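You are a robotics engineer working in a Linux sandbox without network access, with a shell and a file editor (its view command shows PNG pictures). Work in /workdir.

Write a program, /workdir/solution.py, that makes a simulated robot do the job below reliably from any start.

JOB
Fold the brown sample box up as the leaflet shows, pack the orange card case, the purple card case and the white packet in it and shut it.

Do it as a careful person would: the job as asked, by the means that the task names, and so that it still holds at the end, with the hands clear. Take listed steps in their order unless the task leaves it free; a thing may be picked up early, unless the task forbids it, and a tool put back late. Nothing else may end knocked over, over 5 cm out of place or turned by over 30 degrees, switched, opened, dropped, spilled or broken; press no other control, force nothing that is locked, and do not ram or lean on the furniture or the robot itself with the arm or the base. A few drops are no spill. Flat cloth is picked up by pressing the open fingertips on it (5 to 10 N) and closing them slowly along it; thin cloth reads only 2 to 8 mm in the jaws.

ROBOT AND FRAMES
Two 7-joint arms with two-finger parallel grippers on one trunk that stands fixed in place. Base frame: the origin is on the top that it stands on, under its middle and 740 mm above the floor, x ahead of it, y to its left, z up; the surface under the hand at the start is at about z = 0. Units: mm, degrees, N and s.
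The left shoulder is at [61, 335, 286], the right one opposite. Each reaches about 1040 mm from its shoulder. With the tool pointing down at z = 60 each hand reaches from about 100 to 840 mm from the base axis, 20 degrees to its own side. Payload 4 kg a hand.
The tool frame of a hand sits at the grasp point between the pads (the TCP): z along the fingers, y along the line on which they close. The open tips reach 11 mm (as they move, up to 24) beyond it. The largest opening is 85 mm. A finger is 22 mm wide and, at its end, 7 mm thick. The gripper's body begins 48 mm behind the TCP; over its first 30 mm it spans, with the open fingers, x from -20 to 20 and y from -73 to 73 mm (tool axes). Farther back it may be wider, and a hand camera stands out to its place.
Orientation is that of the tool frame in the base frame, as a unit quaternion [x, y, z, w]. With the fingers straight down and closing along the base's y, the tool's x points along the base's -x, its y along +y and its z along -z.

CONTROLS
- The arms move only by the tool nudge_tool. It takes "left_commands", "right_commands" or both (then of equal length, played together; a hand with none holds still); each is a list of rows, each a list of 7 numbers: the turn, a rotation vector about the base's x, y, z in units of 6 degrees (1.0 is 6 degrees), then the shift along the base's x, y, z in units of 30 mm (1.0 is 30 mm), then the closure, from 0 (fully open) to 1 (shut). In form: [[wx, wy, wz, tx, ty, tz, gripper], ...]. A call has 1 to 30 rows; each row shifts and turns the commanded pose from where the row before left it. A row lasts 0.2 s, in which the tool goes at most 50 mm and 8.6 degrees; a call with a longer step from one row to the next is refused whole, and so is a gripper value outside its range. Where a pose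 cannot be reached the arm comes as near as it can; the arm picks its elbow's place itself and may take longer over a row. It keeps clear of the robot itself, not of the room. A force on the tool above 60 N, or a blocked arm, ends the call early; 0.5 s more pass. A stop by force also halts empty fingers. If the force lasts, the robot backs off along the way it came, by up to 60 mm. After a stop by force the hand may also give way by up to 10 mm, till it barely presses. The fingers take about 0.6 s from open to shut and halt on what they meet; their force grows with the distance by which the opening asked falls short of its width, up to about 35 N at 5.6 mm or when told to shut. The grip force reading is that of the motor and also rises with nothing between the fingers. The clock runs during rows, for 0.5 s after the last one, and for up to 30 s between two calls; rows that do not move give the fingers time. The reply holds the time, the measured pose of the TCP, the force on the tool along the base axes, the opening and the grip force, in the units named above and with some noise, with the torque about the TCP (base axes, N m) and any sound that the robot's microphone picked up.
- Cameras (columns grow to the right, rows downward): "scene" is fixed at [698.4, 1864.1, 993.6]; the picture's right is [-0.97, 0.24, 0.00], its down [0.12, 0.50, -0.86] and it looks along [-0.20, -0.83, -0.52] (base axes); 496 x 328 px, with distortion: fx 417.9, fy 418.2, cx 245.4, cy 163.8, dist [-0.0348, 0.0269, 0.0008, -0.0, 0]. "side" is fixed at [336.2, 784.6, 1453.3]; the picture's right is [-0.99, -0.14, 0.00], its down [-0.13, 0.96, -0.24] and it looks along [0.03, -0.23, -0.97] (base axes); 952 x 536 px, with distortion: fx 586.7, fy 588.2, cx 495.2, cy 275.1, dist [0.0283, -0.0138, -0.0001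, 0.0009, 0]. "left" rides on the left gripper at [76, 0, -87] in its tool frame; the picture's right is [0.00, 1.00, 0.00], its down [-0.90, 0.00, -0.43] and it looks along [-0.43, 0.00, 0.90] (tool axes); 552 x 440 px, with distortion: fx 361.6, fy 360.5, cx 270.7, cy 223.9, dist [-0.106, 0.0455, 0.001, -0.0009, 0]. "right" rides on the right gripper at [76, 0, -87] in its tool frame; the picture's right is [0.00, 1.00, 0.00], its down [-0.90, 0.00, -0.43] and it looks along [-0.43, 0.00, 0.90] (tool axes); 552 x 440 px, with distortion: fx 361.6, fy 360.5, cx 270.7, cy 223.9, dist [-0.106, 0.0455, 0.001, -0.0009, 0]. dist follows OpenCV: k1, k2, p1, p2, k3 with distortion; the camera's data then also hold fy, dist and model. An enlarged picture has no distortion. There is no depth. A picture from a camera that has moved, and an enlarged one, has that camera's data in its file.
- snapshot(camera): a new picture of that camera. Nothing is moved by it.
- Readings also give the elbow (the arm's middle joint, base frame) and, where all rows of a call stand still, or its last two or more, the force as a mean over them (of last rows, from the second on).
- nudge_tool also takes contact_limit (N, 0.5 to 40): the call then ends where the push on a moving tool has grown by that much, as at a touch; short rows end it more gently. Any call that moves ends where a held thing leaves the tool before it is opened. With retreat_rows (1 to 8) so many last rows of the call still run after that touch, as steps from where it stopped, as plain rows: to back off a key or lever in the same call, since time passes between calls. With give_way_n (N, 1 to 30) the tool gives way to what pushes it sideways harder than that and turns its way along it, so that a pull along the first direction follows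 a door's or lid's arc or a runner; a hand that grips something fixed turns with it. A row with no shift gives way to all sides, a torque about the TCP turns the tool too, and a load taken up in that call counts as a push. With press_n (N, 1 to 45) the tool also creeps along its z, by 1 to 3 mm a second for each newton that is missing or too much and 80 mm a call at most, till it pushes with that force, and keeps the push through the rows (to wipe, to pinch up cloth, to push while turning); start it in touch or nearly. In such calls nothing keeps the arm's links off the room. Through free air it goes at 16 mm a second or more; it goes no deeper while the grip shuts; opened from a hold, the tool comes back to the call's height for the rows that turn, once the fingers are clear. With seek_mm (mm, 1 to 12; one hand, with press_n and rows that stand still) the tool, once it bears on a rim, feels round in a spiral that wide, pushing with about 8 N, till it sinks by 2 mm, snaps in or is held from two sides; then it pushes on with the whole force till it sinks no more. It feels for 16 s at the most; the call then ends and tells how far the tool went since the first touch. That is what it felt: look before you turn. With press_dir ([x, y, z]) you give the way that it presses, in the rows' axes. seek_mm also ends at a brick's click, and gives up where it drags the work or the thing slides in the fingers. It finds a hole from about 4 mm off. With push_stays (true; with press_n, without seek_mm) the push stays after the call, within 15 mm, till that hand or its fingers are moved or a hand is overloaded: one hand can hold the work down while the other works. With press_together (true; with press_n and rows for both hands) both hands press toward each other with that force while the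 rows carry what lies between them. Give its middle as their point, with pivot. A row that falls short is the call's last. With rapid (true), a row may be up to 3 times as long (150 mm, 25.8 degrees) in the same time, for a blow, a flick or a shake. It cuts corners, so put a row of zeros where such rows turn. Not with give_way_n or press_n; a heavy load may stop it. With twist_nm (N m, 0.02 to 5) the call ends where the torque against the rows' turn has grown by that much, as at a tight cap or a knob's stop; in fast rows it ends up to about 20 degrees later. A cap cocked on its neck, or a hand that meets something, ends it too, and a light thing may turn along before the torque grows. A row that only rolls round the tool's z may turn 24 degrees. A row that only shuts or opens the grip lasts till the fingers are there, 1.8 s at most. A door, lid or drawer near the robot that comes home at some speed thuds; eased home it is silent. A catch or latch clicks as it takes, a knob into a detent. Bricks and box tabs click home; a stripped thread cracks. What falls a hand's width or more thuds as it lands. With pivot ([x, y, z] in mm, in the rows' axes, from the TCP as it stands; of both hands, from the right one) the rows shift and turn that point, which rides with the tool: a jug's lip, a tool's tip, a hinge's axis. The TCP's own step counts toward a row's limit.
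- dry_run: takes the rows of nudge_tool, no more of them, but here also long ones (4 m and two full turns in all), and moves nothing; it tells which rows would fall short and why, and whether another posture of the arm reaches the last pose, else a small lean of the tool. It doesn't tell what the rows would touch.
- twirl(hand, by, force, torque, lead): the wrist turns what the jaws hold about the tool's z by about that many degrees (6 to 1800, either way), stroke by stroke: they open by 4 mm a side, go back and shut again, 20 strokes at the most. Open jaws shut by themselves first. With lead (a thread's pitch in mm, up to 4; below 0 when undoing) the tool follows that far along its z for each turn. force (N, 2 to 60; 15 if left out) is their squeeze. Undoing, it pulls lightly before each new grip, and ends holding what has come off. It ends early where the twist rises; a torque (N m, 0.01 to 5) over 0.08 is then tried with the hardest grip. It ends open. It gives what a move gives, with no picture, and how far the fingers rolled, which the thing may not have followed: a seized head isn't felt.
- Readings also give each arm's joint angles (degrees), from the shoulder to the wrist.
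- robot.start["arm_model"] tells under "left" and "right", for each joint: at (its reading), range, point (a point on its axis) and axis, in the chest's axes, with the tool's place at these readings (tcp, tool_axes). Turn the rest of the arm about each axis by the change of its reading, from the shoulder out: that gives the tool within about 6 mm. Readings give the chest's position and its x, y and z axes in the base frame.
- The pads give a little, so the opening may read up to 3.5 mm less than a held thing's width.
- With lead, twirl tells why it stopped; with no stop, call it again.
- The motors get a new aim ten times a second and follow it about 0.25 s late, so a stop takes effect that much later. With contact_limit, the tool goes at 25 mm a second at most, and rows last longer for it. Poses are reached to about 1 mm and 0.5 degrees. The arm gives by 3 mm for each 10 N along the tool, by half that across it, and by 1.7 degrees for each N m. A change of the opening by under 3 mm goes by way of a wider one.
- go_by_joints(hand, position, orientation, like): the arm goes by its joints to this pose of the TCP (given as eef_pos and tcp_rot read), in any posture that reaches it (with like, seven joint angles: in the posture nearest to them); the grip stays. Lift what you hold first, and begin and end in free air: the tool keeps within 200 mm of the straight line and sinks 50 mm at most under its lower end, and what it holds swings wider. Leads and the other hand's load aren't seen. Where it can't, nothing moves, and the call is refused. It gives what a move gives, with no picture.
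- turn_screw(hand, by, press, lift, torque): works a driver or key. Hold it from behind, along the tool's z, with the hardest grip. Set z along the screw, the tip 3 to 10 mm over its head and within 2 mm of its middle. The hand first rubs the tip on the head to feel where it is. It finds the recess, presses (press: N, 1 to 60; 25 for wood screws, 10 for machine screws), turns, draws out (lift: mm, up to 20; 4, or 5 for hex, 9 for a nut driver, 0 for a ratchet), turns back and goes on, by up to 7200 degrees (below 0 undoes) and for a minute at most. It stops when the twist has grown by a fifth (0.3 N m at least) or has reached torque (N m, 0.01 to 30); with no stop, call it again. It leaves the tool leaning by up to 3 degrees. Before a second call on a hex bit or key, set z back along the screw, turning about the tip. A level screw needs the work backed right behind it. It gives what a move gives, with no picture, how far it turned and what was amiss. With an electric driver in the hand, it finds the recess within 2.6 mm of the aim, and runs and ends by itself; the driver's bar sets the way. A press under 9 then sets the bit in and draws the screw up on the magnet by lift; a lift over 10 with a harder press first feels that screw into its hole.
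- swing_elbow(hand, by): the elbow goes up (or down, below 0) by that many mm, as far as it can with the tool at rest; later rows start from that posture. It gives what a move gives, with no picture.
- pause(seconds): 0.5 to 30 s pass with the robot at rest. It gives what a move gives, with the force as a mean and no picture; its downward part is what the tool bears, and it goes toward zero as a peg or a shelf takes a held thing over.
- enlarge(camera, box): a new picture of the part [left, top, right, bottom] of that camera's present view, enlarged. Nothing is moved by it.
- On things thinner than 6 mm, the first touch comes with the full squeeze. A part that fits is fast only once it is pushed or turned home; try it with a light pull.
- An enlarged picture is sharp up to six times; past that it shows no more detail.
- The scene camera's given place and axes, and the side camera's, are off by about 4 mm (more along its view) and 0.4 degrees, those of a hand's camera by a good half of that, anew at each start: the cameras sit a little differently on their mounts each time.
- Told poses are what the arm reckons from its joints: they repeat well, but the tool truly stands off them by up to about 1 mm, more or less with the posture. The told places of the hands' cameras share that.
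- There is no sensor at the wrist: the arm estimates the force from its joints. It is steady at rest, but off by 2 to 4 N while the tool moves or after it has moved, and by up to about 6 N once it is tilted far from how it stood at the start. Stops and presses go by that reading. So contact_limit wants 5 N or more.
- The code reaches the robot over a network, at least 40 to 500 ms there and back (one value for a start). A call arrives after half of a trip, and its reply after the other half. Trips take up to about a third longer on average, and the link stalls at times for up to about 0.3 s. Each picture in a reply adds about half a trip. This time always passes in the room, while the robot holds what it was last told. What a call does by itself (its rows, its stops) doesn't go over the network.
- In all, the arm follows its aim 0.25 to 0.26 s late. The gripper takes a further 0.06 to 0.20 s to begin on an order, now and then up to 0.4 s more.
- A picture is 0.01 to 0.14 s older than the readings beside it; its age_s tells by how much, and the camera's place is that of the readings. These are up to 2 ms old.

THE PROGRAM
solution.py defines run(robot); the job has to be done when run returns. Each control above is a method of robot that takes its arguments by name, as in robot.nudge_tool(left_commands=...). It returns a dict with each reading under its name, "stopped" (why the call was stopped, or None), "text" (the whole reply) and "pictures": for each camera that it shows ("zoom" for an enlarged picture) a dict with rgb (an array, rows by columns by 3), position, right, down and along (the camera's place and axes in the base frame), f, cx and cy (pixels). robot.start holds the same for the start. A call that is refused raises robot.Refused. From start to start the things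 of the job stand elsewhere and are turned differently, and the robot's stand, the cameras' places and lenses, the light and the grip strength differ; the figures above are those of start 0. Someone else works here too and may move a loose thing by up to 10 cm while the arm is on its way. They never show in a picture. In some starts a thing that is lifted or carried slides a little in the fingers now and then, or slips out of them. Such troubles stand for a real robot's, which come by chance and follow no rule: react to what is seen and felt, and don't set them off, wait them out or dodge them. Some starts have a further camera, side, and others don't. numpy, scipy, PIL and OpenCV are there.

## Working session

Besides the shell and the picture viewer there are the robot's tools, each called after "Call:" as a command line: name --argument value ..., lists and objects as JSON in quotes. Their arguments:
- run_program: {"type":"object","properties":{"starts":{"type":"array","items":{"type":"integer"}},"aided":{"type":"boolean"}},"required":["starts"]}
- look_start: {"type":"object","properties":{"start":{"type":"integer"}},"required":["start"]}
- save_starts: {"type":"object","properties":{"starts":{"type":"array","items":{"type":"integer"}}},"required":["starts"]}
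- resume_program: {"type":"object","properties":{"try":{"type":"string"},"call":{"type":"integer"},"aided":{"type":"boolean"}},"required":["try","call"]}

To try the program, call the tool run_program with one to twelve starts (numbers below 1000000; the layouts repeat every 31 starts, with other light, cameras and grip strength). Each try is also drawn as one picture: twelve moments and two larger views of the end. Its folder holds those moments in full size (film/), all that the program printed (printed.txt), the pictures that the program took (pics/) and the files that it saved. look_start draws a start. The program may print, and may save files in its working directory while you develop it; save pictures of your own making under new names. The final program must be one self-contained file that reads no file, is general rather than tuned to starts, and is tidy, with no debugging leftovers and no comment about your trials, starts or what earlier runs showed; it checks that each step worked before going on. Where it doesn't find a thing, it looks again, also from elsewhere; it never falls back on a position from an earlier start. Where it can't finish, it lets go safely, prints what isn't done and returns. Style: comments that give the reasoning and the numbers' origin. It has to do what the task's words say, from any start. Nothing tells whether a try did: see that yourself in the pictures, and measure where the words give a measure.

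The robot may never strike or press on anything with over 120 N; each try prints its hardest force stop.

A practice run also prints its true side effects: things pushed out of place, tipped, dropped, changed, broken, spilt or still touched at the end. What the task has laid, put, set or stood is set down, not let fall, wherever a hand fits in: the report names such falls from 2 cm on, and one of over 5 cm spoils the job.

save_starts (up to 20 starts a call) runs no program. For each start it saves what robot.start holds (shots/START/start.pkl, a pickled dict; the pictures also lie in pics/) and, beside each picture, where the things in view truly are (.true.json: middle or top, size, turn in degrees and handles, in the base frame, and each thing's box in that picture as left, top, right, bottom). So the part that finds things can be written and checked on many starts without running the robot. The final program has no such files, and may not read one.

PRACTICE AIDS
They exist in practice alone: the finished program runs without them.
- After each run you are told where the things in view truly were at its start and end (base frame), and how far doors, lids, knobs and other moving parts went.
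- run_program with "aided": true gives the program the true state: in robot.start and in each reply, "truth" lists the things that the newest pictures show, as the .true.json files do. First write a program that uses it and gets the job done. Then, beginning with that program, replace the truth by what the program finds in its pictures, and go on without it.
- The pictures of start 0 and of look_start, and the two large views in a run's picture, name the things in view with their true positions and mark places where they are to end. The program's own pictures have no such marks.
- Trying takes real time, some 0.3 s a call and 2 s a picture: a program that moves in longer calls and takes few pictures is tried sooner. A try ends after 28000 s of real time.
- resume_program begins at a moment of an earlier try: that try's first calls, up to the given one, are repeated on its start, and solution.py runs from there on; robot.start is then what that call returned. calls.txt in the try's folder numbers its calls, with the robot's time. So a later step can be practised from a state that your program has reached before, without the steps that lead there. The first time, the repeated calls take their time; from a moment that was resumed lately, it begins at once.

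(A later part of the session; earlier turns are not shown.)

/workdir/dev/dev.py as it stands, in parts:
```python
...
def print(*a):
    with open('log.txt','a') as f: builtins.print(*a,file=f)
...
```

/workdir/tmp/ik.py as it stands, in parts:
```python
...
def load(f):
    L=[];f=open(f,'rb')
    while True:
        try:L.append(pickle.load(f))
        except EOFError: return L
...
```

```bash
cd /workdir && cat src/f_tmove.py src/g_work.py
```

```text
# ---------------------------------------------------------------- where to put things

ROOMY = 12.0                     # a stroke with this score leaves enough margin for the arms' sway
BLANK = Box(0, 0, 0).cloud()     # the flat blank: the fingers work all round it
BLANK_MIDDLE = np.array([0.0, 60.0, 0.0])


def tipped_tools(leans):
    """Tools that close along a frame's x and lean in the plane of their pads."""
    return [(downward(camera, lean * Y), 0.3 * abs(lean)) for camera in (90, -90) for lean in leans]


def best_grip(hand, grips, frames, room, gap):
    """Of grips (pose in a thing's frame, awkwardness), the roomiest for a thing that takes all
    these frames in turn. Returns its score and the grip."""
    tcp = np.array([[frame.point(grip.tcp) for frame in frames] for grip, _ in grips])
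    axes = np.array([[frame.axes @ grip.axes for frame in frames] for grip, _ in grips])
    balls, slack = arm_shape(hand, tcp, axes, gap)
    slack = slack.reshape(len(grips), -1).min(axis=1)
    if slack.max() < 0:
        return slack.max(), None
    free = np.minimum(np.minimum(slack, AMPLE), room.gaps(balls).reshape(len(grips), -1).min(axis=1))
    scores = np.where(free > 0, free - np.array([awkward for _, awkward in grips]) * np.minimum(free / AMPLE + 0.1, 1), free)
    return scores.max(), grips[scores.argmax()][0]


def wall_grips(box):
    """The pads on a standing side, low enough to hold it and with the knuckles above it."""
    return [(Pose.of_tip(np.array([s * HALF_X, y, 16.0]), axes), awkward + 0.03 * abs(y))
            for side, s in SIDES.items() if box.folds[side + " side"] > 40
            for y in (-30, 0, 30) for axes, awkward in tipped_tools((0, -18, 18, -32, 32))]


def item_grips(item, leans=(0, -15, 15, -30, 30), across=0):
    """The pads low on an item's sides (`across` 0) or ends (1)."""
    tools = [(turn(90 * across * Z) @ axes, awkward) for axes, awkward in tipped_tools(leans)]
    return [(Pose.of_tip((5 + tip_extent(axes, Z)) * Z, axes, item.size[across]), awkward) for axes, awkward in tools]


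def packing_choices(item, box, taken):
    """An item's possible places in the box, and its grips. The cases lie left and right, with room
    for the knuckles toward the sides. The packet goes between them, so it is held by its ends."""
    if item.name == "white packet":
        spots, grips = [(0, 6)], item_grips(item, (0, -15, 15), 1)
    else:
        spots, grips = [(-63, 2), (63, 2)], item_grips(item, (0, -15, 15))
    points = [box.point((*spot, CARD)) for spot in spots]
    return [Item(item.name, *point[:2], box.yaw + half, CARD) for point in points for half in (0, 180)
            if all(np.linalg.norm(other.origin - point) > 40 for other in taken)], grips


def packed(item, box):
    """Whether an item lies on the floor of the folded box, clear of where the wings and the flap come down."""
    corners = box.local(item.point(grid((-0.5, 0.5), (-0.5, 0.5)).reshape(-1, 3) * item.size))
    return box.folds["inner wall"] > 60 and bool(np.all((corners[:, :2] > (-113, -55)) & (corners[:, :2] < (113, 65))))


class Packing:
    """Stands for the packing among the strokes, when a place for the box is sought."""
    name = "packing"

    @staticmethod
    def share(box, room, held=None, enough=math.inf):
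        scores = []
        for name in list(SIZES)[1:]:
            places, grips = packing_choices(Item(name, 0, 0, 0), box, [])
            scores += [max(best_grip(hand, grips, [place], room, FULL_GAP)[0] for hand in HANDS) for place in places[::2]]
        return Share(min(scores))


def sliding(box, target, bow, count):
    """The box's places on its way to the target; its middle swings aside by the vector `bow`."""
    start, end = box.point(BLANK_MIDDLE), target.point(BLANK_MIDDLE)
    places = []
    for t in np.linspace(0, 1, count + 1):
        yaw = box.yaw + wrap(target.yaw - box.yaw) * t
        middle = start + (end - start) * t + bow * sin(180 * t)
        places.append(box.at(*(middle - turn(yaw * Z) @ BLANK_MIDDLE)[:2], yaw))
    return places


def slide_plan(box, target, room):
    """How to slide the box there by a side: (hand, grip, bow), or None."""
    grips = wall_grips(box)
    for bow in [0 * X] + [size * level(side) for size in (40, 90) for side in range(0, 360, 45)] if grips else []:
        places = sliding(box, target, bow, 8)
        clear = np.array([room.floor_gaps(place.cloud()).min() for place in places])
        inside = -outside(np.array([place.point(BLANK_MIDDLE) for place in places]), room.table)
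        if np.all(clear >= np.minimum(clear[0] - 3, 20) + (clear[0] < 0) * np.linspace(0, -clear[0], 9)) and inside.min() > min(inside[0] - 1, 100):
            score, grip, hand = max(((*best_grip(hand, grips, places, room, 40), hand) for hand in HANDS), key=lambda plan: plan[0])
            return (hand, grip, bow) if score > 3 else None
    return None


def distance_to(points, frames):
    """How far points are from the flat blank in any of these frames."""
    return gaps(as_balls(points * (1, 1, 0))[:, None], as_balls(np.vstack([frame.point(BLANK) for frame in frames])))


def in_the_way(item, frames, margin):
    return distance_to(item.balls()[:, :3], frames).min() < margin + 10


def well_placed(box, room, margin=0.0):
    """Whether the floor and the lid lie on the table and the blank is clear of all that stands there."""
    flat = Box(*box.origin[:2], box.yaw)
    return (outside(np.vstack([flat.outline("floor"), flat.outline("lid")]), room.table).max() < -12 - margin
            and outside(box.point(BLANK), room.table).max() < 12 - margin and room.floor_gaps(box.point(BLANK)).min() > 25 + margin)


def plan_ahead(folds, steps):
    """The strokes of these steps, the packing and the shutting, each with the folds that it will find."""
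    upcoming = []
    for stroke, expected, _ in steps:
        upcoming.append((stroke(folds), folds))
        folds = {**folds, **expected}
    return upcoming + [(Packing, folds), (closing_duet(folds), folds)]


def work_place(box, upcoming, room, items):
    """Where the most of the upcoming (stroke, folds) can be done one after the other.
    Returns the box there and the plan to slide it, or None."""
    chance = np.random.default_rng(1)
    places = []
    for x, y, yaw in chance.uniform((120, -480, -125), (700, 480, 125), (25000, 3)):
        place = box.at(x, y, wrap(box.yaw + yaw))
        if outside(place.point(BLANK[::9]), room.table).max() < 12 and well_placed(place, room):
            cost = np.linalg.norm(place.origin - box.origin) / 60 + abs(yaw) / 20 + 2 * sum(in_the_way(item, [place], 45) for item in items)
            places.append((cost, place))
        if len(places) == 500:
            break
    best, found = 0.0, None
    for cost, place in sorted(places, key=lambda entry: entry[0]):
        def worth(count, least):
            return 100 * count + min(least, 2 * ROOMY) - cost if least >= ROOMY else min(count, 1) * least

        count, least, plan = 0, AMPLE, None
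        for stroke, folds in upcoming:
            if worth(len(upcoming), least) <= best:
                break
            score = stroke.share(place.folded(folds), room, enough=2 * ROOMY).score
            if score < ROOMY and (count or score <= best):
                break
            plan = plan or slide_plan(box, place, room)
            if plan is None:
                break
            count, least = count + 1, min(least, score)
            if worth(count, least) > best:
                best, found = worth(count, least), (place, plan)
    return found


def parking_place(item, hand, room, frames, others, givers=()):
    """A free spot to which this hand can take an item, clear of the blank in all the frames and in reach of the `givers`.
    Returns a score, the item there and the grip."""
    spots = grid(np.arange(-100, 900, 35), np.arange(-900, 901, 35)).reshape(-1, 3)
    reach = np.array([np.linalg.norm((spots - SHOULDER[one])[:, :2], axis=1) for one in (hand, *givers)])
    spots = spots[(outside(spots, room.table) < -75) & (room.floor_gaps(spots) > 100) & (reach.min(0) > 300) & (reach.max(0) < 690)]
    if not len(spots):
        return -1, None, None
    free = distance_to(spots, frames) - 105
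    for other in others:
        free = np.minimum(free, np.linalg.norm(spots - other.origin, axis=1) - 125)
    spots = spots[free > 0]
    for spot in spots[np.argsort(np.linalg.norm(spots - item.origin, axis=1))][:60]:
        swing = bearing(spot - SHOULDER[hand]) - bearing(item.origin - SHOULDER[hand])
        for twist in (0, -45, 45):
            parked = Item(item.name, *spot[:2], item.yaw + swing + twist)
            score, grip = best_grip(hand, item_grips(item), [item, parked], room, FULL_GAP)
            if score > ROOMY / 2:
                return score - np.linalg.norm(spot - item.origin) / 30 + 100, parked, grip
    return -1, None, None

# ---------------------------------------------------------------- doing the folds

TRIES = 4                        # at any one step


def moved(before, after, lever=150.0):
    """How far a thing has moved, at a point that far from its middle."""
    return np.linalg.norm(after.origin - before.origin) + lever * math.radians(abs(wrap(after.yaw - before.yaw)))


class Job:
    def __init__(self, robot):
        self.hands = Hands(robot)
        self.room = Room()
        self.box = None
        self.items = {}
        self.held = None         # (hand, pose of touch) while a hand pins the box

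    def cloud(self):
        box = self.box.lid_down() if self.held and self.box.local(self.held[1].tip)[1] > HALF_Y else self.box
        return np.vstack([as_balls(box.cloud())] + [item.balls() for item in self.items.values()])

    def limber(self):
        """Shuts the jaws and rolls each wrist toward the middle of its range, on the spot."""
        for hand in HANDS:
            now = to_polar(hand, self.hands.aim[hand])
            rolled = np.array([*now[:3], np.clip(now[3], -60, 60), *now[4:]])
            self.hands.follow(hand, [Pose(*pose) for pose in zip(*from_polar(hand, np.linspace(now, rolled, 16)))])

    def travel(self, hand, goal, then=(), load=None):
        """Takes a hand to the goal, after the other one has made way if need be."""
        way = self.hands.route(hand, goal, self.room, self.cloud(), then, load=load)
        if way is None:
            self.make_way(OTHER[hand], hand, goal, then)
            way = self.hands.route(hand, goal, self.room, self.cloud(), then, load=load)
        if way is None:
            raise Trouble(f"no clear way for the {hand} hand")
        stop = self.hands.traverse(hand, way, self.room)
        if stop and "left the tool" not in stop:
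            raise Trouble(f"the {hand} hand was stopped on its way: {stop}")

    def make_way(self, hand, mover, goal, then):
        """Takes this hand to the nearest place from which the other one can get to its goal."""
        if self.held and self.held[0] == hand:
            self.let_go()
        now = to_polar(hand, self.hands.aim[hand])
        places = np.array([(radius, side, height, roll, 0, 0) for radius in (330, 430, 530) for side in range(-120, 121, 15)
                           for height in (150, 280) for roll in (-60, 0, 60)], float)
        tcp, axes = from_polar(hand, places)
        balls, slack = arm_shape(hand, tcp, axes)
        wanted = np.vstack([self.hands.shape(mover), *shape_of(mover, [goal, *then])[0]])
        apart = gaps(balls[:, :-4], wanted)
        free = np.min([slack, self.room.gaps(balls), apart - 40, gaps(balls[:, :FINGER_BALLS + 7], self.cloud())], axis=0) > 25
        cost = np.array([polar_rows(now, place) for place in places]) - np.minimum(apart, 200) / 30
        for i in sorted(np.flatnonzero(free), key=lambda i: cost[i])[:12]:
            if self.hands.route(mover, goal, self.room, self.cloud(), then, balls[i]):
                way = self.hands.route(hand, Pose(tcp[i], axes[i], self.hands.aim[hand].gap), self.room, self.cloud())
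                if way and not self.hands.traverse(hand, way, self.room):
                    return
        raise Trouble(f"no place to take the {hand} hand out of the way")

    def above(self, touch):
        """Where a hand waits before it pins the box. A lid that stands off the table comes down on an arc."""
        if self.box.local(touch.tip)[1] > HALF_Y and self.box.folds["back wall"] > 6:
            return touch.shifted(self.box.axes @ (0, -12, HOVER + 10))
        return touch.lifted_to(HOVER)

    def holds(self, hand, touch):
        """Whether this hand pins the box about there already."""
        return bool(self.held and self.held[0] == hand and np.linalg.norm(self.held[1].tcp - touch.tcp) < 8
                    and np.linalg.norm(turn_vector(self.held[1].axes @ touch.axes.T)) < 12)

    def pin(self, hand, touch, force):
        """Presses the box to the table with the shut fingers, and sets the force right by its reading."""
        hands = self.hands
        if self.holds(hand, touch):
            touch = self.held[1]
            stop = hands.go(hand, touch.pushing(-force * Z), 5)
        else:
            self.held = hand, touch
            stop = hands.follow(hand, linked([(hands.aim[hand], 0), (self.above(touch), 25), (touch.shifted(6 * Z), 25),
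                                              (touch.pushing(-force * Z), 6)])[1:])
        excess = hands.force(hand) - force * Z
        if not stop and np.linalg.norm(excess) > 6:
            stop = hands.go(hand, touch.pushing(np.clip(0.8 * excess, -12, 12) - force * Z), 5)
        if stop:
            self.let_go()

    def let_go(self):
        if self.held:
            hand, touch = self.held
            self.held = None
            self.hands.follow(hand, linked([(self.hands.aim[hand], 0), (touch.shifted(4 * Z), 6), (self.above(touch), 25)])[1:])

    def prepare(self, upcoming):
        """Gets both hands ready for the first of the upcoming strokes: one pins the box, the other
        waits at the start of its path. The box is looked at just before it is pinned, since it may
        have been moved meanwhile, and again once it is fast."""
        stroke = upcoming[0][0]
        for _ in range(2 * TRIES):
            self.settle(upcoming)
            planned, plan = self.box, stroke.share(self.box, self.room, self.held)
            if plan.worker is None:
                raise Trouble(f"no room to fold the {stroke.name}")
            holder, touch = OTHER[plan.worker], plan.hold.placed(planned)
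            keys = [pose.placed(planned) for pose in key_poses(plan.legs[0])]
            hands = shape_of(plan.worker, keys + [touch])[0][:, :FINGER_BALLS + 7]
            blocking = [item for item in self.loose() if gaps(hands, item.balls()).min() < 12 or in_the_way(item, [planned], 6)]
            if blocking:
                self.clear_away(blocking[0].name, [planned])
                continue
            if not self.holds(holder, touch):
                self.let_go()
                self.travel(holder, self.above(touch), [touch])
            self.travel(plan.worker, keys[0])
            if not self.held:
                if np.linalg.norm(self.hands.aim[holder].tcp - self.above(touch).tcp) > 5:
                    self.travel(holder, self.above(touch), [touch])
                self.look()
                if moved(planned, self.box) > 15:
                    continue
                touch = plan.hold.placed(self.box)
            self.pin(holder, touch, stroke.press)
            self.look()
            if self.held and moved(planned, self.box) < 25:
                return plan
        raise Trouble(f"the box would not stay put for the {stroke.name}")

    def perform(self, upcoming):
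        """Does the first of the upcoming strokes; returns why it was cut short, or None."""
        plan = self.prepare(upcoming)
        box = self.box
        for hand, leg in zip(itertools.cycle((plan.worker, OTHER[plan.worker])), plan.legs):
            if hand != plan.worker:
                self.held = None
            stop = self.hands.follow(hand, [pose.placed(box) for pose in leg])
            if stop:
                self.back_off(hand)
                return stop
        return None

    def back_off(self, hand):
        """After a stop: the hand goes up along its fingers, and the hold, which a stop ends, is given up."""
        pose = self.hands.aim[hand]
        free = pose.shifted(-15 * pose.axes[:, 2]).opened(pose.gap)
        self.hands.follow(hand, linked([(pose, 0), (free, 5), (free.shifted(25 * Z).lifted_to(HOVER + 25), 15)])[1:])
        if self.held:
            self.hands.resume(self.held[0])
            self.let_go()

    def fold_up(self):
        """The leaflet's steps up to the open box. The side with more room goes first: it is the
        handle by which the box can be slid to a better place."""
        steps = sorted(STEPS[:2], key=lambda step: -step[0](self.box.folds).share(self.box, self.room).score) + STEPS[2:]
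        for first, (_, expected, least) in enumerate(steps):
            for _ in range(TRIES):
                upcoming = plan_ahead(self.box.folds, steps[first:])
                self.perform(upcoming)
                self.look(expected)
                if sum(self.box.folds[name] for name in expected) >= least:
                    break
            else:
                raise Trouble(f"the {upcoming[0][0].name} would not fold")

    def loose(self):
        """The items that are not in the box."""
        return [item for item in self.items.values() if not packed(item, self.box)]

    def carry(self, name, hand, grip, target):
        """One try at taking an item to `target`, which is fixed to the box if it lies in it."""
        self.let_go()
        hands, item, box = self.hands, self.items[name], self.box
        boxed = target.origin[2] > 0
        opening = min(FULL_GAP, grip.gap + 24)
        self.travel(hand, grip.placed(item).opened(opening).lifted_to(HOVER), [grip.placed(item), grip.placed(target)])
        self.look()
        if moved(item, self.items[name], 50) > 20:
            return
        item = self.items[name]
        take = grip.placed(item)
        wide, shut = take.opened(opening), take.opened(0)
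        stop = hands.follow(hand, linked([(hands.aim[hand], 0), (wide.lifted_to(35), 25), (wide, 9), (wide, 9)])[1:])
        stop = stop or hands.follow(hand, [shut] * 4)
        if not stop and abs(hands.measured(hand).gap - grip.gap) < 6:
            del self.items[name]
            # It is carried low, so that it would not fall far; walls are crossed with 12 mm to spare.
            hands.go(hand, shut.shifted((WALL + 15 if packed(item, box) or item.origin[2] > 0 else 20) * Z), 10)
            above = grip.placed(target).opened(0).shifted((WALL + 12 if boxed else 20) * Z)
            if self.gripping(hand, grip):
                self.travel(hand, above, [grip.placed(target)], as_balls((item.balls()[:, :3] - take.tcp) @ take.axes, 10))
            if self.gripping(hand, grip):
                self.look()
                if boxed:
                    target = Item(name, *self.box.point(box.local(target.origin))[:2], target.yaw + self.box.yaw - box.yaw, CARD)
                give = grip.placed(target).opened(0)
                hands.follow(hand, linked([(hands.aim[hand], 0), (give.lifted_to(hands.aim[hand].tip[2]), 20),
                                           (give.shifted(8 * Z), 12), (give, 3)])[1:])
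            below = hands.measured(hand)
            self.items[name] = Item(name, *below.tcp[:2], bearing((below.axes @ grip.axes.T)[:, 0]), target.origin[2])
        free = hands.aim[hand].opened(min(FULL_GAP, grip.gap + (9 if boxed else 16)))
        hands.follow(hand, [free] * 3)
        hands.go(hand, free.lifted_to(HOVER + 20), 20)
        self.look()

    def gripping(self, hand, grip):
        return abs(self.hands.measured(hand).gap - grip.gap) < 8

    def clear_away(self, name, frames, takers=HANDS, givers=()):
        """Sets an item down clear of the blank in all these frames, and in reach of the `givers`."""
        for _ in range(2 * TRIES):
            others = [other for other in self.items.values() if other.name != name]
            (_, parked, grip), hand = max(((parking_place(self.items[name], hand, self.room, frames, others, givers), hand) for hand in takers),
                                          key=lambda plan: plan[0][0])
            if parked is None:
                raise Trouble(f"no free spot for the {name}")
            self.carry(name, hand, grip, parked)
            if np.linalg.norm(self.items[name].origin - parked.origin) < 25:
                return
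        raise Trouble(f"the {name} could not be set aside")

    def pack(self):
        self.let_go()
        for _ in range(4 * TRIES):
            if not self.loose():
                return
            self.settle(plan_ahead(self.box.folds, []), 2)
            item = min(self.loose(), key=lambda item: list(SIZES).index(item.name))
            places, grips = packing_choices(item, self.box, [other for other in self.items.values() if other is not item])
            plans = [(*best_grip(hand, grips, [item, place], self.room, FULL_GAP), hand, place) for hand in HANDS for place in places]
            score, grip, hand, place = max(plans, key=lambda plan: plan[0])
            if score > 3:
                self.carry(item.name, hand, grip, place)
            else:
                # No hand reaches both the item and the box: it is passed on by way of the table.
                self.clear_away(item.name, [self.box], givers=HANDS)
        raise Trouble(f"the {self.loose()[0].name} could not be packed")

    def shut(self):
        for _ in range(TRIES):
            self.perform(plan_ahead(self.box.folds, [])[1:])
            self.look(SHUT)
            if all(abs(self.box.folds[name] - angle) < 12 for name, angle in SHUT.items()):
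                return
        raise Trouble("the lid would not stay shut")

    def settle(self, upcoming, count=1):
        """Slides the box by a side to a better place, if the next `count` strokes lack room here."""
        for _ in range(TRIES):
            scores = [stroke.share(self.box.folded(folds), self.room, enough=ROOMY).score for stroke, folds in upcoming[:count]]
            if not wall_grips(self.box) or min(scores) >= ROOMY and well_placed(self.box, self.room, -10):
                return
            found = work_place(self.box, upcoming, self.room, self.loose())
            if found is None or moved(self.box, found[0]) < 10:
                return
            self.slide(found[0], *found[1])

    def slide(self, target, hand, grip, bow):
        planned = self.box
        count = math.ceil(max(np.linalg.norm(target.origin - planned.origin) / 14, abs(wrap(target.yaw - planned.yaw)) / 3))
        places = sliding(planned, target, bow, count)
        for item in self.loose():
            if in_the_way(item, places[::3], 10) or in_the_way(item, [target], 45):
                self.clear_away(item.name, places[::3] + [target])
        self.let_go()

        def wide(box):
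            """The jaws open round the side, which may lean outward."""
            return grip.placed(box).opened(56).shifted(8 * np.sign(grip.tcp[0]) * box.axes[:, 0])

        self.travel(hand, wide(planned).lifted_to(HOVER), [grip.placed(place) for place in places[::4] + [target]])
        self.look()
        if moved(planned, self.box) > 20 or any(in_the_way(item, places[::3], 0) for item in self.loose()):
            return
        start, inside = self.box, [item for item in self.items.values() if packed(item, self.box)]
        way = [grip.placed(place) for place in sliding(start, target, bow, count)]
        hands = self.hands
        stop = hands.follow(hand, linked([(hands.aim[hand], 0), (wide(start), 20), (way[0], 1.5)])[1:] + [way[0]] * 2)
        stop = stop or hands.follow(hand, way + way[-1:])
        turned = hands.aim[hand].axes @ grip.axes.T
        self.box = start.at(*(hands.aim[hand].tcp - turned @ grip.tcp)[:2], bearing(turned[:, 0]))
        for item in inside:
            self.items[item.name] = Item(item.name, *self.box.point(start.local(item.origin))[:2], item.yaw + self.box.yaw - start.yaw, CARD)
        hands.go(hand, wide(self.box), 2)
        hands.go(hand, wide(self.box).lifted_to(HOVER), 20)
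        self.look()

    def withdraw(self):
        """Lets go of everything and lifts the hands clear."""
        self.let_go()
        for hand in HANDS:
            self.hands.go(hand, self.hands.aim[hand].lifted_to(HOVER + 75), 25)
```

```bash
cd /workdir && cat src/h_view.py src/i_room.py dev/dev.py b.sh l.sh tools/off.py; cat tmp/t5.py; cat tmp/t3b.py
```

```text
# ---------------------------------------------------------------- pictures

class View:
    """A picture with its camera, the colours in it, and the part that the robot hides."""

    def __init__(self, picture, robot_balls):
        self.rgb = np.asarray(picture["rgb"])[..., :3]
        self.position = np.array(picture["position"], float)
        self.axes = np.array([picture["right"], picture["down"], picture["along"]], float)
        self.focus = np.array([picture["f"], picture.get("fy") or picture["f"]], float)
        self.centre = np.array([picture["cx"], picture["cy"]], float)
        self.lens = np.array(picture.get("dist") if picture.get("dist") is not None else np.zeros(5), float)
        self.size = np.array(self.rgb.shape[1::-1])

        # Logarithms turn light and colour cast into offsets, and the blue table gives those.
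        # Relative to it, warmth is 0.45 on white, 1.0 on the card and above 1.2 on orange;
        # green is below -0.3 on purple and near 0 on everything else but orange.
        self.smooth = cv2.GaussianBlur(self.rgb.astype(np.float32), (0, 0), 0.7)
        red, green, blue = np.moveaxis(np.log(self.smooth + 3), -1, 0)
        colours = np.stack([red - blue, green - (red + blue) / 2, (red + green + blue) / 3])
        table = (colours[0] < -0.2) & (np.abs(colours[1] - 0.02) < 0.08) & (colours[2] > 3.4)
        reference = np.median(colours[:, table], axis=1) if table.mean() > 0.01 else np.array([-0.4, 0.02, 4.4])
        self.warmth, self.green, self.light = colours - reference[:, None, None]

        self.hidden = np.zeros(self.warmth.shape, np.uint8)
        for ball in robot_balls:
            self.hide(ball)
        self.hidden = self.hidden > 0
        self.blue = (np.abs(self.warmth) < 0.2) & (np.abs(self.green) < 0.09) & (self.light > -1.0)
        self.brown = (self.warmth > 0.8) & (self.warmth < 1.55) & (np.abs(self.green - 0.06) < 0.09) & (self.light > -1.3)
        self.white = (np.abs(self.warmth - 0.47) < 0.17) & (np.abs(self.green) < 0.08) & (self.light > 0.35)

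    def hide(self, ball):
        toward = ball[:3] - self.position
        distance = np.linalg.norm(toward)
        if distance > ball[3] + 15 and toward @ self.axes[2] > 0:
            side = unit(np.cross(toward, self.axes[1]))
            ring = np.outer(cos(np.arange(0, 360, 20)), side) + np.outer(sin(np.arange(0, 360, 20)), np.cross(unit(toward), side))
            self.paint(self.hidden, ball[:3] + ring * ball[3] * distance / math.sqrt(distance ** 2 - ball[3] ** 2))

    def paint(self, canvas, outline, value=1):
        cv2.fillPoly(canvas, [np.round(self.pixels(outline) * 8).astype(np.int32)], value, shift=3)

    def pixels(self, points):
        seen = (np.asarray(points, float) - self.position) @ self.axes.T
        x, y = np.moveaxis(np.clip(seen[..., :2] / np.maximum(seen[..., 2:], 1.0), -20, 20), -1, 0)
        k1, k2, p1, p2, k3 = self.lens
        square = np.minimum(x * x + y * y, 1.5)     # the lens model holds inside the picture only
        scale = 1 + square * (k1 + square * (k2 + square * k3))
        bent = np.stack([x * scale + 2 * p1 * x * y + p2 * (square + 2 * x * x),
                         y * scale + 2 * p2 * x * y + p1 * (square + 2 * y * y)], axis=-1)
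        return bent * self.focus + self.centre

    def on_level(self, pixels, height):
        """Where the rays through these pixels meet a level plane."""
        matrix = np.array([[self.focus[0], 0, self.centre[0]], [0, self.focus[1], self.centre[1]], [0, 0, 1]])
        flat = cv2.undistortPoints(np.asarray(pixels, float).reshape(-1, 1, 2), matrix, self.lens).reshape(-1, 2)
        rays = np.column_stack([flat, np.ones(len(flat))]) @ self.axes
        return self.position + rays * ((height - self.position[2]) / np.minimum(rays[:, 2:], -1e-3))

    def sample(self, image, pixels, outside=0.0):
        """An image's values at these pixels."""
        flat = np.asarray(pixels, np.float32).reshape(-1, 2)
        padded = np.resize(flat, (len(flat) // 1000 + 1, 1000, 2))      # remap wants a modest 2-d array
        values = cv2.remap(np.asarray(image, np.float32), padded, None, cv2.INTER_LINEAR,
                           borderMode=cv2.BORDER_CONSTANT, borderValue=outside)
        return values.ravel()[:len(flat)].reshape(np.shape(pixels)[:-1])

    def evidence(self, mask, points):
        """1 where the mask covers a point's picture, -1 where not, 0 where it is not seen."""
        return self.sample((2.0 * mask - 1) * ~self.hidden, self.pixels(points))


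# ---------------------------------------------------------------- finding the room

LEAFLET_HALF_WIDTH, LEAFLET_DEPTH, LEAFLET_RUN, LEAFLET_HEIGHT = 210.0, 193.0, 135.0, 265.0


def best_run(values):
    """The stretch of a sequence with the largest sum."""
    sums = np.concatenate([[0], np.cumsum(values)])
    end = np.argmax(sums - np.minimum.accumulate(sums))
    return np.argmin(sums[:end + 1]), end


def find_table(views):
    """The rectangle that holds the most blue and the least floor and wall. Returns its edges as
    rows of outward normal and offset, the two long ones first, or None."""
    cell = 8.0
    ticks = np.arange(-1500, 1500, cell)
    blue, beyond = 0, 0
    for view in views:
        # Card, paper and the robot may hide the table; they speak neither for nor against it.
        things = cv2.dilate((view.brown | view.white | view.hidden).astype(np.uint8), np.ones((5, 5), np.uint8)) > 0
        pixels = view.pixels(grid(ticks, ticks))
        blue = np.maximum(blue, view.sample(view.blue & ~view.hidden, pixels))
        beyond = np.maximum(beyond, view.sample(~view.blue & ~things, pixels))
    if blue.sum() * cell ** 2 < 1e5:
        return None
    evidence = np.where(blue > 0.5, 1.0, -0.02 - beyond).astype(np.float32)

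    def fit(yaw):
        middle = -ticks[0] / cell
        turned = cv2.warpAffine(evidence, cv2.getRotationMatrix2D((middle, middle), yaw, 1), evidence.shape, borderValue=-0.02)
        rows = best_run(np.maximum(turned, 0).sum(1) - 10)
        for _ in range(3):
            columns = best_run(turned[slice(*rows)].sum(0))
            rows = best_run(turned[:, slice(*columns)].sum(1))
        (left, right), (low, high) = (ticks[0] + (np.array(run) - 0.5) * cell for run in (columns, rows))
        edges = np.column_stack([level(yaw + np.array([0, 180, 90, 270])), [right, -left, high, -low]])
        return turned[slice(*rows), slice(*columns)].sum(), edges if right - left < high - low else edges[[2, 3, 0, 1]]

    return max(map(fit, np.arange(0, 90, 0.75)), key=lambda result: result[0])[1]


def find_leaflet(views, table):
    """The leaflet is a white, printed board that leans back. Its frame: origin at the middle of
    its lower edge, y to the back. Returns the frame and how well it fits (0 to 1)."""
    def board(xs, ups):
        return np.array([(x * LEAFLET_HALF_WIDTH, up * LEAFLET_RUN, up * LEAFLET_HEIGHT) for x in xs for up in ups])

    inside = board(np.linspace(-0.94, 0.94, 9), np.linspace(0.04, 0.96, 6))
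    around = np.vstack([board((-1.08, 1.08), np.linspace(0.1, 0.9, 6)), board(np.linspace(-0.9, 0.9, 9), (1.08,)),
                        [(x, -15, 0) for x in np.linspace(-190, 190, 9)]])
    papers = []
    for view in views:
        reach = max(3, round(75 * view.focus[0] / np.linalg.norm(view.position)))
        closed = cv2.morphologyEx(view.white.astype(np.uint8), cv2.MORPH_CLOSE, cv2.getStructuringElement(cv2.MORPH_ELLIPSE, (reach, reach)))
        printed = cv2.dilate((view.brown & (closed > 0)).astype(np.uint8), np.ones((2 * reach, 2 * reach), np.uint8))
        papers.append((2.0 * (closed & printed) - 1) * ~view.hidden)

    def fit(places):
        frames = turn(np.outer(places[:, 2], Z))
        points = (places * (1, 1, 0))[:, None] + np.vstack([inside, around]) @ frames.transpose(0, 2, 1)
        total = 0
        for view, paper in zip(views, papers):
            values = view.sample(paper, view.pixels(points))
            squarely = dot(unit(view.position - points[:, 0]), frames @ unit((0, -LEAFLET_HEIGHT, LEAFLET_RUN)))
            in_front = np.clip(squarely / 0.4, 0, 1)
            total = total + in_front * (2 * values[:, :len(inside)].mean(1) - values[:, len(inside):].mean(1)) / 3
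        return total / len(views)

    # It stands toward the back of the table and is read from the front, whichever edge that is.
    spots = grid(*[np.arange(-1300, 1300, 20)] * 2).reshape(-1, 3)
    depths = table[:, 3] - spots @ table[:, :3].T
    places = np.vstack([spots[(depths.min(1) > 0) & (depths[:, edge] < 400)] + (0, 0, bearing(table[edge]) - 90 + askew)
                        for edge in (0, 1) for askew in range(-48, 49, 8)])
    best = places[fit(places).argmax()]
    for step in (12, 6, 3):
        places = best + np.stack(np.meshgrid(*[np.arange(-2, 3)] * 3), axis=-1).reshape(-1, 3) * (step, step, step / 4)
        best = places[fit(places).argmax()]
    return Frame(*best), fit(best[None])[0]


def leaflet_solid(frame):
    slope = unit((0, -LEAFLET_HEIGHT, LEAFLET_RUN))
    faces = [(X, LEAFLET_HALF_WIDTH), (-X, LEAFLET_HALF_WIDTH), (Y, LEAFLET_DEPTH), (Z, LEAFLET_HEIGHT), (slope, 0), (-Y, 0)]
    return np.array([[*(frame.axes @ normal), offset + frame.axes @ normal @ frame.origin] for normal, offset in faces])


# ---- development only
import builtins, os, pickle, time
def print(*a):
    with open('log.txt','a') as f: builtins.print(*a,file=f)
SH={'left side':'LS','right side':'RS','left front ear':'LFE','right front ear':'RFE','left back ear':'LBE','right back ear':'RBE','front wall':'FW','wall top':'WT','inner wall':'IW','back wall':'BW','lid':'LID','left lid wing':'LW','right lid wing':'RW','lid flap':'FL'}
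LAST={}; NCALL=[0]; JOB=[None]
_call=Hands.call
def call(self,name,**k):
    save_state(); NCALL[0]+=1
    before={h:(self.reply[h+'_joint angles'],self.aim[h].tcp,self.aim[h].axes) for h in HANDS}
    r=_call(self,name,**k)
    if name=='nudge_tool':
        with open('rows.pkl','ab') as f: pickle.dump((k,before,{h:r[h+'_joint angles'] for h in HANDS},r['stopped']),f)
    if 'left_elbow' in r:
        with open('elbows.txt','a') as f:
            for h in HANDS: builtins.print(h,*r[h+'_eef_pos'],*r[h+'_tcp_rot'],*r[h+'_elbow'],*r[h+'_joint angles'],file=f)
    for l in r['text'].splitlines():
        if name!='swing_elbow' and any(w in l for w in('sound','heard','click','thud','short','stopped','leant','out of reach')): print('   TEXT',NCALL[0],l[:200])
    return r
Hands.call=call
def save_state():
    j=JOB[0]
    if j is None: return
    os.makedirs('state',exist_ok=True)
    def plain(o):
        if isinstance(o,(Pose,Frame,Room)) or type(o).__name__ in('Item','Share'): return {'__c':type(o).__name__,**{k:plain(v) for k,v in o.__dict__.items()}}
        if isinstance(o,dict): return {k:plain(v) for k,v in o.items()}
        if isinstance(o,(list,tuple)): return type(o)(plain(v) for v in o)
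        return o
    d={k:plain(v) for k,v in j.__dict__.items() if k not in('hands','eyes')}
    pickle.dump((NCALL[0],plain(j.hands.aim),{**d,"__lead":j.hands.lead}),open('state/%d.pkl'%NCALL[0],'wb'))
def begin(robot):
    j=Job(robot); JOB[0]=j
    if RESUME:
        def back(o):
            if isinstance(o,dict) and '__c' in o:
                x=object.__new__(globals()[o['__c']]); x.__dict__.update({k:back(v) for k,v in o.items() if k!='__c'}); return x
            if isinstance(o,dict): return {k:back(v) for k,v in o.items()}
            if isinstance(o,(list,tuple)): return type(o)(back(v) for v in o)
            return o
        NCALL[0],aim,d=pickle.loads(RESUME); j.hands.aim=back(aim); j.hands.lead=d.pop("__lead",j.hands.lead); j.__dict__.update(back(d))
    return j
def truth(j,cam=None):
    r=j.hands.call('snapshot',camera=cam) if cam else j.hands.reply
    return {t['name']:t for t in r.get('truth',[])}
def true_box(j,cam=None,old=None):
    T=truth(j,cam); b=T.get('brown sample box')
    if not b: return old
    folds=dict(old.folds) if old else {}
    folds.update({k:T['brown sample box '+k]['now'] for k in SH if 'brown sample box '+k in T})
    B=Box(*b['centre'][:2],b['yaw'],folds); A=[[0,0]];P=[b['centre'][:2]]
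    PIV={'left side':(-121.5,0),'right side':(121.5,0),'front wall':(0,-71.5),'back wall':(0,71.5)}
    for k,q in PIV.items():
        if 'brown sample box '+k in T: A.append(q); P.append(T['brown sample box '+k]['pivot'][:2])
    if len(A)>2 and b['tilt']<3:
        A=np.array(A,float);P=np.array(P,float);a=A-A.mean(0);p=P-P.mean(0)
        yaw=math.degrees(math.atan2((a[:,0]*p[:,1]-a[:,1]*p[:,0]).sum(),(a*p).sum()))
        yaw=b['yaw']+np.clip(wrap(yaw-b['yaw']),-.5,.5)
        B=Box(*(P.mean(0)-turn(yaw*Z)[:2,:2]@A.mean(0)),yaw,folds)
    B.tilt=b['tilt']
    if b['tilt']>=3 and 'brown sample box back wall' in T:
        p=T['brown sample box back wall']['pivot']; B=Box(*(np.array(p[:2])-turn(b['yaw']*Z)[:2,:2]@(0,71.5)),b['yaw'],folds); B.tilt=b['tilt']
    return B
def show(j,tag,cam=None,hands=HANDS):
    B=true_box(j,cam); H=j.hands
    o=f"[{NCALL[0]}] {tag}"+(f" t={H.reply['clock']:.0f}" if cam else '')
    if B:
        o+=(f" box {B.origin[:2].round(1).tolist()} y{B.yaw:.1f}" if cam else f" d{j.box.local(B.origin)[:2].round(1).tolist()} {wrap(B.yaw-j.box.yaw):.1f}")+(f" TILT{B.tilt}" if B.tilt else '')+' '+' '.join(f'{SH[k]}={v:.0f}' for k,v in B.folds.items() if (abs(v)>=1.5 if cam else abs(v-LAST.get(k,0))>=.7))
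        LAST.update(B.folds)
    F=j.box
    for h in hands:
        m=H.measured(h)
        o+=f" | {h[0]} {F.local(m.tip).round(1).tolist()} f{(H.force(h)@F.axes).round().astype(int).tolist()}"+(f" g{m.gap:.1f}" if m.gap>.5 else '')
    print(o); save_state()
def show_plan(j):
    p=j.plan; q=to_polar(OTHER[p.worker],p.hold)
    print(f"   plan {p.score:.0f} worker {p.worker} cam {bearing(p.way[0].axes[:,0]):.0f} hold {j.box.local(p.hold.tip).round().tolist()} roll {q[3]:.0f} lean {(np.array([*q[4:],0])@j.box.axes)[:2].round().tolist()}")
def raw_start(j):
    for h in HANDS:
        a=to_polar(h,j.hands.aim[h]); b=a.copy(); b[3]=np.clip(b[3],-60,60)
        j.hands.follow(h,[Pose(p,R,0) for p,R in zip(*from_polar(h,np.linspace(a,b,16)))])
def trace(j,k,n=3,start=0,cam='side'):
    plan=share(k,j.box,j.room,j.held); j.plan=plan; show_plan(j)
    way=[p.placed(j.box) for p in plan.way]
    j.hold(OTHER[plan.worker],plan.hold,k.press); j.travel(plan.worker,way[0])
    if not j.held: j.hold(OTHER[plan.worker],plan.hold,k.press)
    show(j,'ready',cam); way=way[1:]
    if start: j.hands.follow(plan.worker,way[:start]); show(j,str(start),hands=[plan.worker])
    for i in range(start,len(way),n):
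        r=j.hands.follow(plan.worker,way[i:i+n]); show(j,f"{i+n} aim {j.box.local(way[i:i+n][-1].tip).round(1).tolist()} {r or ''}",hands=[plan.worker])
def true_items(j):
    for k,t in truth(j).items():
        if k in SIZES: j.items[k]=Item(k,*t['centre'][:2],t['yaw'],3.*(t['foot_top_z'][0]>2))
def true_start(j):
    H=j.hands; balls=np.vstack([H.shape(h) for h in HANDS]+[MAST_BALLS])
    V=[View(H.robot.start['pictures'][c],balls) for c in('scene','side') if c in H.robot.start['pictures']]
    T=find_table(V); F,q=find_leaflet(V,T); wall=max(T[:2],key=lambda e:e[:3]@F.axes[:,1])
    j.room=Room(T,[-wall[None]+(0,0,0,10),leaflet_solid(F)])
    j.box=true_box(j); true_items(j); raw_start(j)
def upcoming(j,first):
    folds=dict(j.box.folds); L=[]
    for make,after in STEPS[first:]:
        L.append((make(folds),dict(folds))); folds.update(after)
    return L
def step(j,i,cam='side'):
    k=STEPS[i][0](j.box.folds)
    r=j.perform(k); show_plan(j); show(j,f'{k.name} {r}',cam); j.box=true_box(j,None,j.box.folded(STEPS[i][1]))
def watchdog(limit):
    import threading,sys,traceback
    me=threading.get_ident()
    def bark():
        print('WATCHDOG',''.join(traceback.format_stack(sys._current_frames()[me])[-4:])); os._exit(3)
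    t=threading.Timer(limit,bark); t.daemon=True; t.start()
def run(robot):
    import traceback
    watchdog(globals().get('LIMIT',900))
    try: main(robot)
    except Exception: print(traceback.format_exc()[-900:])
#!/bin/bash
# build solution.py from src/, dev/dev.py and one experiment: b.sh exp.py [runprefix call]
cd /workdir
python3 - "$@" <<'P'
import sys,glob
st=None
if len(sys.argv)>2: st=open(glob.glob(f'runs/{sys.argv[2]}*')[0]+f'/state/{sys.argv[3]}.pkl','rb').read()
src=''.join(open(f).read() for f in sorted(glob.glob('src/*.py')))
open('solution.py','w').write(f'RESUME={st!r}\n'+src+open('dev/dev.py').read()+open(sys.argv[1]).read())
P
python3 -m py_compile solution.py
#!/bin/bash
# l.sh [lines] [runprefix]
n=${2:-$(ls /workdir/runs | tail -1 | cut -d_ -f1)}
for d in /workdir/runs/${n}*; do echo "== $(basename $d)"; tail -${1:-60} $d/log.txt 2>/dev/null; tail -8 $d/printed.txt; done
import sys,json,pickle,glob,time,builtins
import numpy as np
exec(''.join(open(f).read() for f in sorted(glob.glob('/workdir/src/*.py'))))
POSES=json.load(open('/workdir/tools/poses.json'))
class FakeRobot:
    def __init__(s,n): s.start=pickle.load(open(f'/workdir/shots/{n}/start.pkl','rb'))
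def start_views(n,cams=('scene','side')):
    r=FakeRobot(n); H=Hands(r); balls=np.vstack([H.shape(h) for h in HANDS]+[MAST_BALLS])
    return [View(r.start['pictures'][c],balls) for c in cams if c in r.start['pictures']]
def truths(n):
    T={}
    for f in glob.glob(f'/workdir/shots/{n}/pics/*.true.json'):
        for t in json.load(open(f))['things']: T[t['name']]=t
    return T
def sheet(ims,nx,w,name='/workdir/tmp/m.png'):
    ims=[cv2.resize(i,(w,int(w*ims[0].shape[0]/ims[0].shape[1])),interpolation=cv2.INTER_AREA) for i in ims]
    while len(ims)%nx: ims.append(ims[0]*0)
    cv2.imwrite(name,np.vstack([np.hstack(ims[i:i+nx]) for i in range(0,len(ims),nx)])[...,::-1])
def line(im,v,P,c,closed=True,k=1):
    P=np.array(P,float); Q=np.vstack([np.linspace(a,b,8) for a,b in zip(P,np.roll(P,-1,0) if closed else P[1:])])
    cv2.polylines(im,[np.round(((v.pixels(Q)+.5)*k-.5)*8).astype(np.int32)],False,c,1,cv2.LINE_AA,3)
def corners(T):
    return [np.r_[np.linalg.solve(np.array([T[i,:2],T[(i+1)%4,:2]]),[T[i,3],T[(i+1)%4,3]]),0] for i in range(4)]
from t3b import *
for n in map(int,sys.argv[1:]):
    t0=time.time()
    room=room_of(n); B=Box(*POSES[str(n)]); items=[Item(k,*c,y) for k,(c,y) in R[n][4].items()]
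    sc=[STEPS[i][0](B.folds).share(B,room).score for i in(0,1)]; first=int(np.argmax(sc))
    steps=[STEPS[first],STEPS[1-first]]+STEPS[2:]; out=f'{n} {np.round(sc)}'
    U0=plan_ahead(B.folds,steps)
    for k in range(len(U0)):
        U=U0[k:]; B=B.folded(U[0][1]); cnt=2 if U[0][0] is Packing else 1
        s=min(st.share(B.folded(f),room).score for st,f in U[:cnt])
        if k and (s<ROOMY or not well_placed(B,room,-10)):
            t=time.time(); f=work_place(B,U,room,items)
            if f is None: out+=' NO PLACE'; break
            out+=f" |move {f[0].origin[:2].round()} {f[0].yaw:.0f} {f[1][0][0]} ({time.time()-t:.0f}s)"
            P=sliding(B,f[0],f[1][2],8)
            for it in list(items):
                if in_the_way(it,P,10) or in_the_way(it,[f[0]],45):
                    p=max((parking_place(it,h,room,P,[o for o in items if o is not it]) for h in HANDS),key=lambda p:p[0])
                    out+=' park' if p[1] else ' NOPARK'
                    if p[1]: items[items.index(it)]=p[1]
            B=f[0]; s=U[0][0].share(B,room).score
        out+=' %d'%s
        if U[0][0] is Packing:
            for it in items:
                places,grips=packing_choices(it,B,[])
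                out+=' [%d]'%max(best_grip(h,grips,[it,p],room,85)[0] for h in HANDS for p in places)
    print(out,'(%ds)'%(time.time()-t0),flush=True)
import sys; sys.path.insert(0,'/workdir/tools')
from off import *
R=pickle.load(open('/workdir/tmp/rooms.pkl','rb'))
def room_of(n):
    T,wall,leaf,_,it=R[n]
    return Room(T,[-wall[None]+(0,0,0,10),leaf])
```

```bash
cd /workdir && python3 -c "
import json
d=json.load(open('shots/3/pics/000_scene.true.json'))
for t in d['things']: print(json.dumps(t)[:520])
print({k:v for k,v in d.items() if k!='things'})
"; cat tools/poses.json | head -c 1500; echo; ls runs | tail -5; ls runs/054*; for i in $(seq 0 30); do ls shots/$i/pics | grep -c side.png | tr '\n' ' '; done
```

```text
{"name": "brown sample box", "centre": [197.0, -139.0, 2.0], "size": [243.0, 143.0, 3.0], "yaw": 168.0, "tilt": 0, "foot_top_z": [0.0, 3.0], "box": [176, 178, 259, 235]}
{"name": "orange card case", "centre": [466.0, -113.0, 9.0], "size": [59.0, 99.0, 18.0], "yaw": 131.0, "tilt": 0, "foot_top_z": [0.0, 18.0], "box": [125, 182, 158, 205]}
{"name": "brown sample box inside", "top": [197.0, -141.0, 3.0], "size": [216.0, 106.0], "yaw": 168.0}
{"name": "purple card case", "centre": [458.0, -284.0, 9.0], "size": [59.0, 99.0, 18.0], "yaw": -84.0, "tilt": 0, "foot_top_z": [0.0, 18.0], "box": [148, 152, 178, 168]}
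{"name": "white packet", "centre": [272.0, -491.0, 10.0], "size": [44.0, 66.0, 20.0], "yaw": 158.0, "tilt": 0, "foot_top_z": [0.0, 20.0], "box": [217, 124, 235, 140]}
{"name": "brown sample box left front ear", "centre": [358.0, -74.0, 2.0], "handles": [[354.0, -50.0, 2.0]], "moves": "turns", "axis": [0.98, -0.21, 0.0], "pivot": [353.0, -102.0, 2.0], "now": -0.0, "shut_open": [90.0, 0.0], "box": [158, 202, 175, 220]}
{"name": "brown sample box left side", "centre": [339.0, -169.0, 2.0], "moves": "turns", "axis": [-0.21, -0.98, 0.0], "pivot": [316.0, -164.0, 2.0], "now": 0.0, "shut_open": [90.0, 0.0], "box": [165, 174, 197, 206]}
{"name": "brown sample box left lid wing", "centre": [290.0, -349.0, 2.0], "handles": [[300.0, -361.0, 2.0]], "moves": "turns", "axis": [-0.21, -0.98, 0.0], "pivot": [274.0, -342.0, 2.0], "now": 0.0, "shut_open": [90.0, 0.0], "box": [203, 148, 222, 169]}
{"name": "brown sample box inner wall", "centre": [228.0, 3.0, 2.0], "handles": [[231.0, 17.0, 2.0]], "moves": "turns", "axis": [0.98, -0.21, 0.0], "pivot": [223.0, -18.0, 2.0], "now": -0.0, "shut_open": [90.0, 0.0], "box": [160, 219, 231, 260]}
{"name": "brown sample box wall top", "centre": [222.0, -21.0, 2.0], "moves": "turns", "axis": [0.98, -0.21, 0.0], "pivot": [222.0, -25.0, 2.0], "now": -0.0, "shut_open": [90.0, 0.0], "box": [168, 218, 233, 248]}
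{'time_s': 0.0}
{"0": [245.59343600119948, 448.1205108938779, -114.77071536674868], "1": [266.6911300885569, 383.7366862152165, -138.63536160268532], "2": [280.7365340053534, 406.50575755453275, -165.29987175194393], "3": [197.5746512767567, -138.95678962846318, 168.04694232705586], "4": [247.26422906430426, 4.792128466759468, 116.34027775538748], "5": [264.16393002524205, -9.0579362790392, 161.03034270802905], "6": [263.85074244146324, 451.4685587493846, -152.53133312371415], "7": [259.19929490784875, -410.78937670788383, -54.01502241049969], "8": [239.98272567923374, -84.71180248195017, 129.70193264321168], "9": [213.55972728122666, 57.245227312840704, 127.62957363878753], "10": [233.81313158340137, -34.94750114461957, 150.3606992514687], "11": [267.2051827031293, -4.015850556204587, 113.1927599489822], "12": [131.41491020456192, 122.06586074461535, 123.79568783253085], "13": [273.94975178459777, -119.8283249711591, 155.59188935469277], "14": [294.57638631022024, -395.43411125732774, -48.70642420551861], "15": [179.52837665211158, 248.63309773015558, -139.60570924757405], "16": [139.06991129816566, 143.96031769880173, 127.95253382161114], "17": [257.116811394783, 13.983531578292162, 167.70361252608768], "18": [217.0207291713695, 59.844379476676465, 115.74055215481843], "19": [340.49262075649654, 428.1228970167518, -103.49294334982842], "20": [293.0010378484635, 391.61911603209927, -141.14036474510675], "21": [146.6296751024347, 140.94967759784976, 150.01219471440805], "22": [234.8580021436
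050_start26
051_start26
052_start26
053_start26
054_start26
calls.txt
elbows.txt
film
film.png
log.txt
pics
printed.txt
rows.pkl
solution.py
state
1 1 1 1 1 1 1 1 1 1 1 1 1 1 1 1 1 1 1 1 1 1 1 1 1 1 1 1 1 1 1 
```

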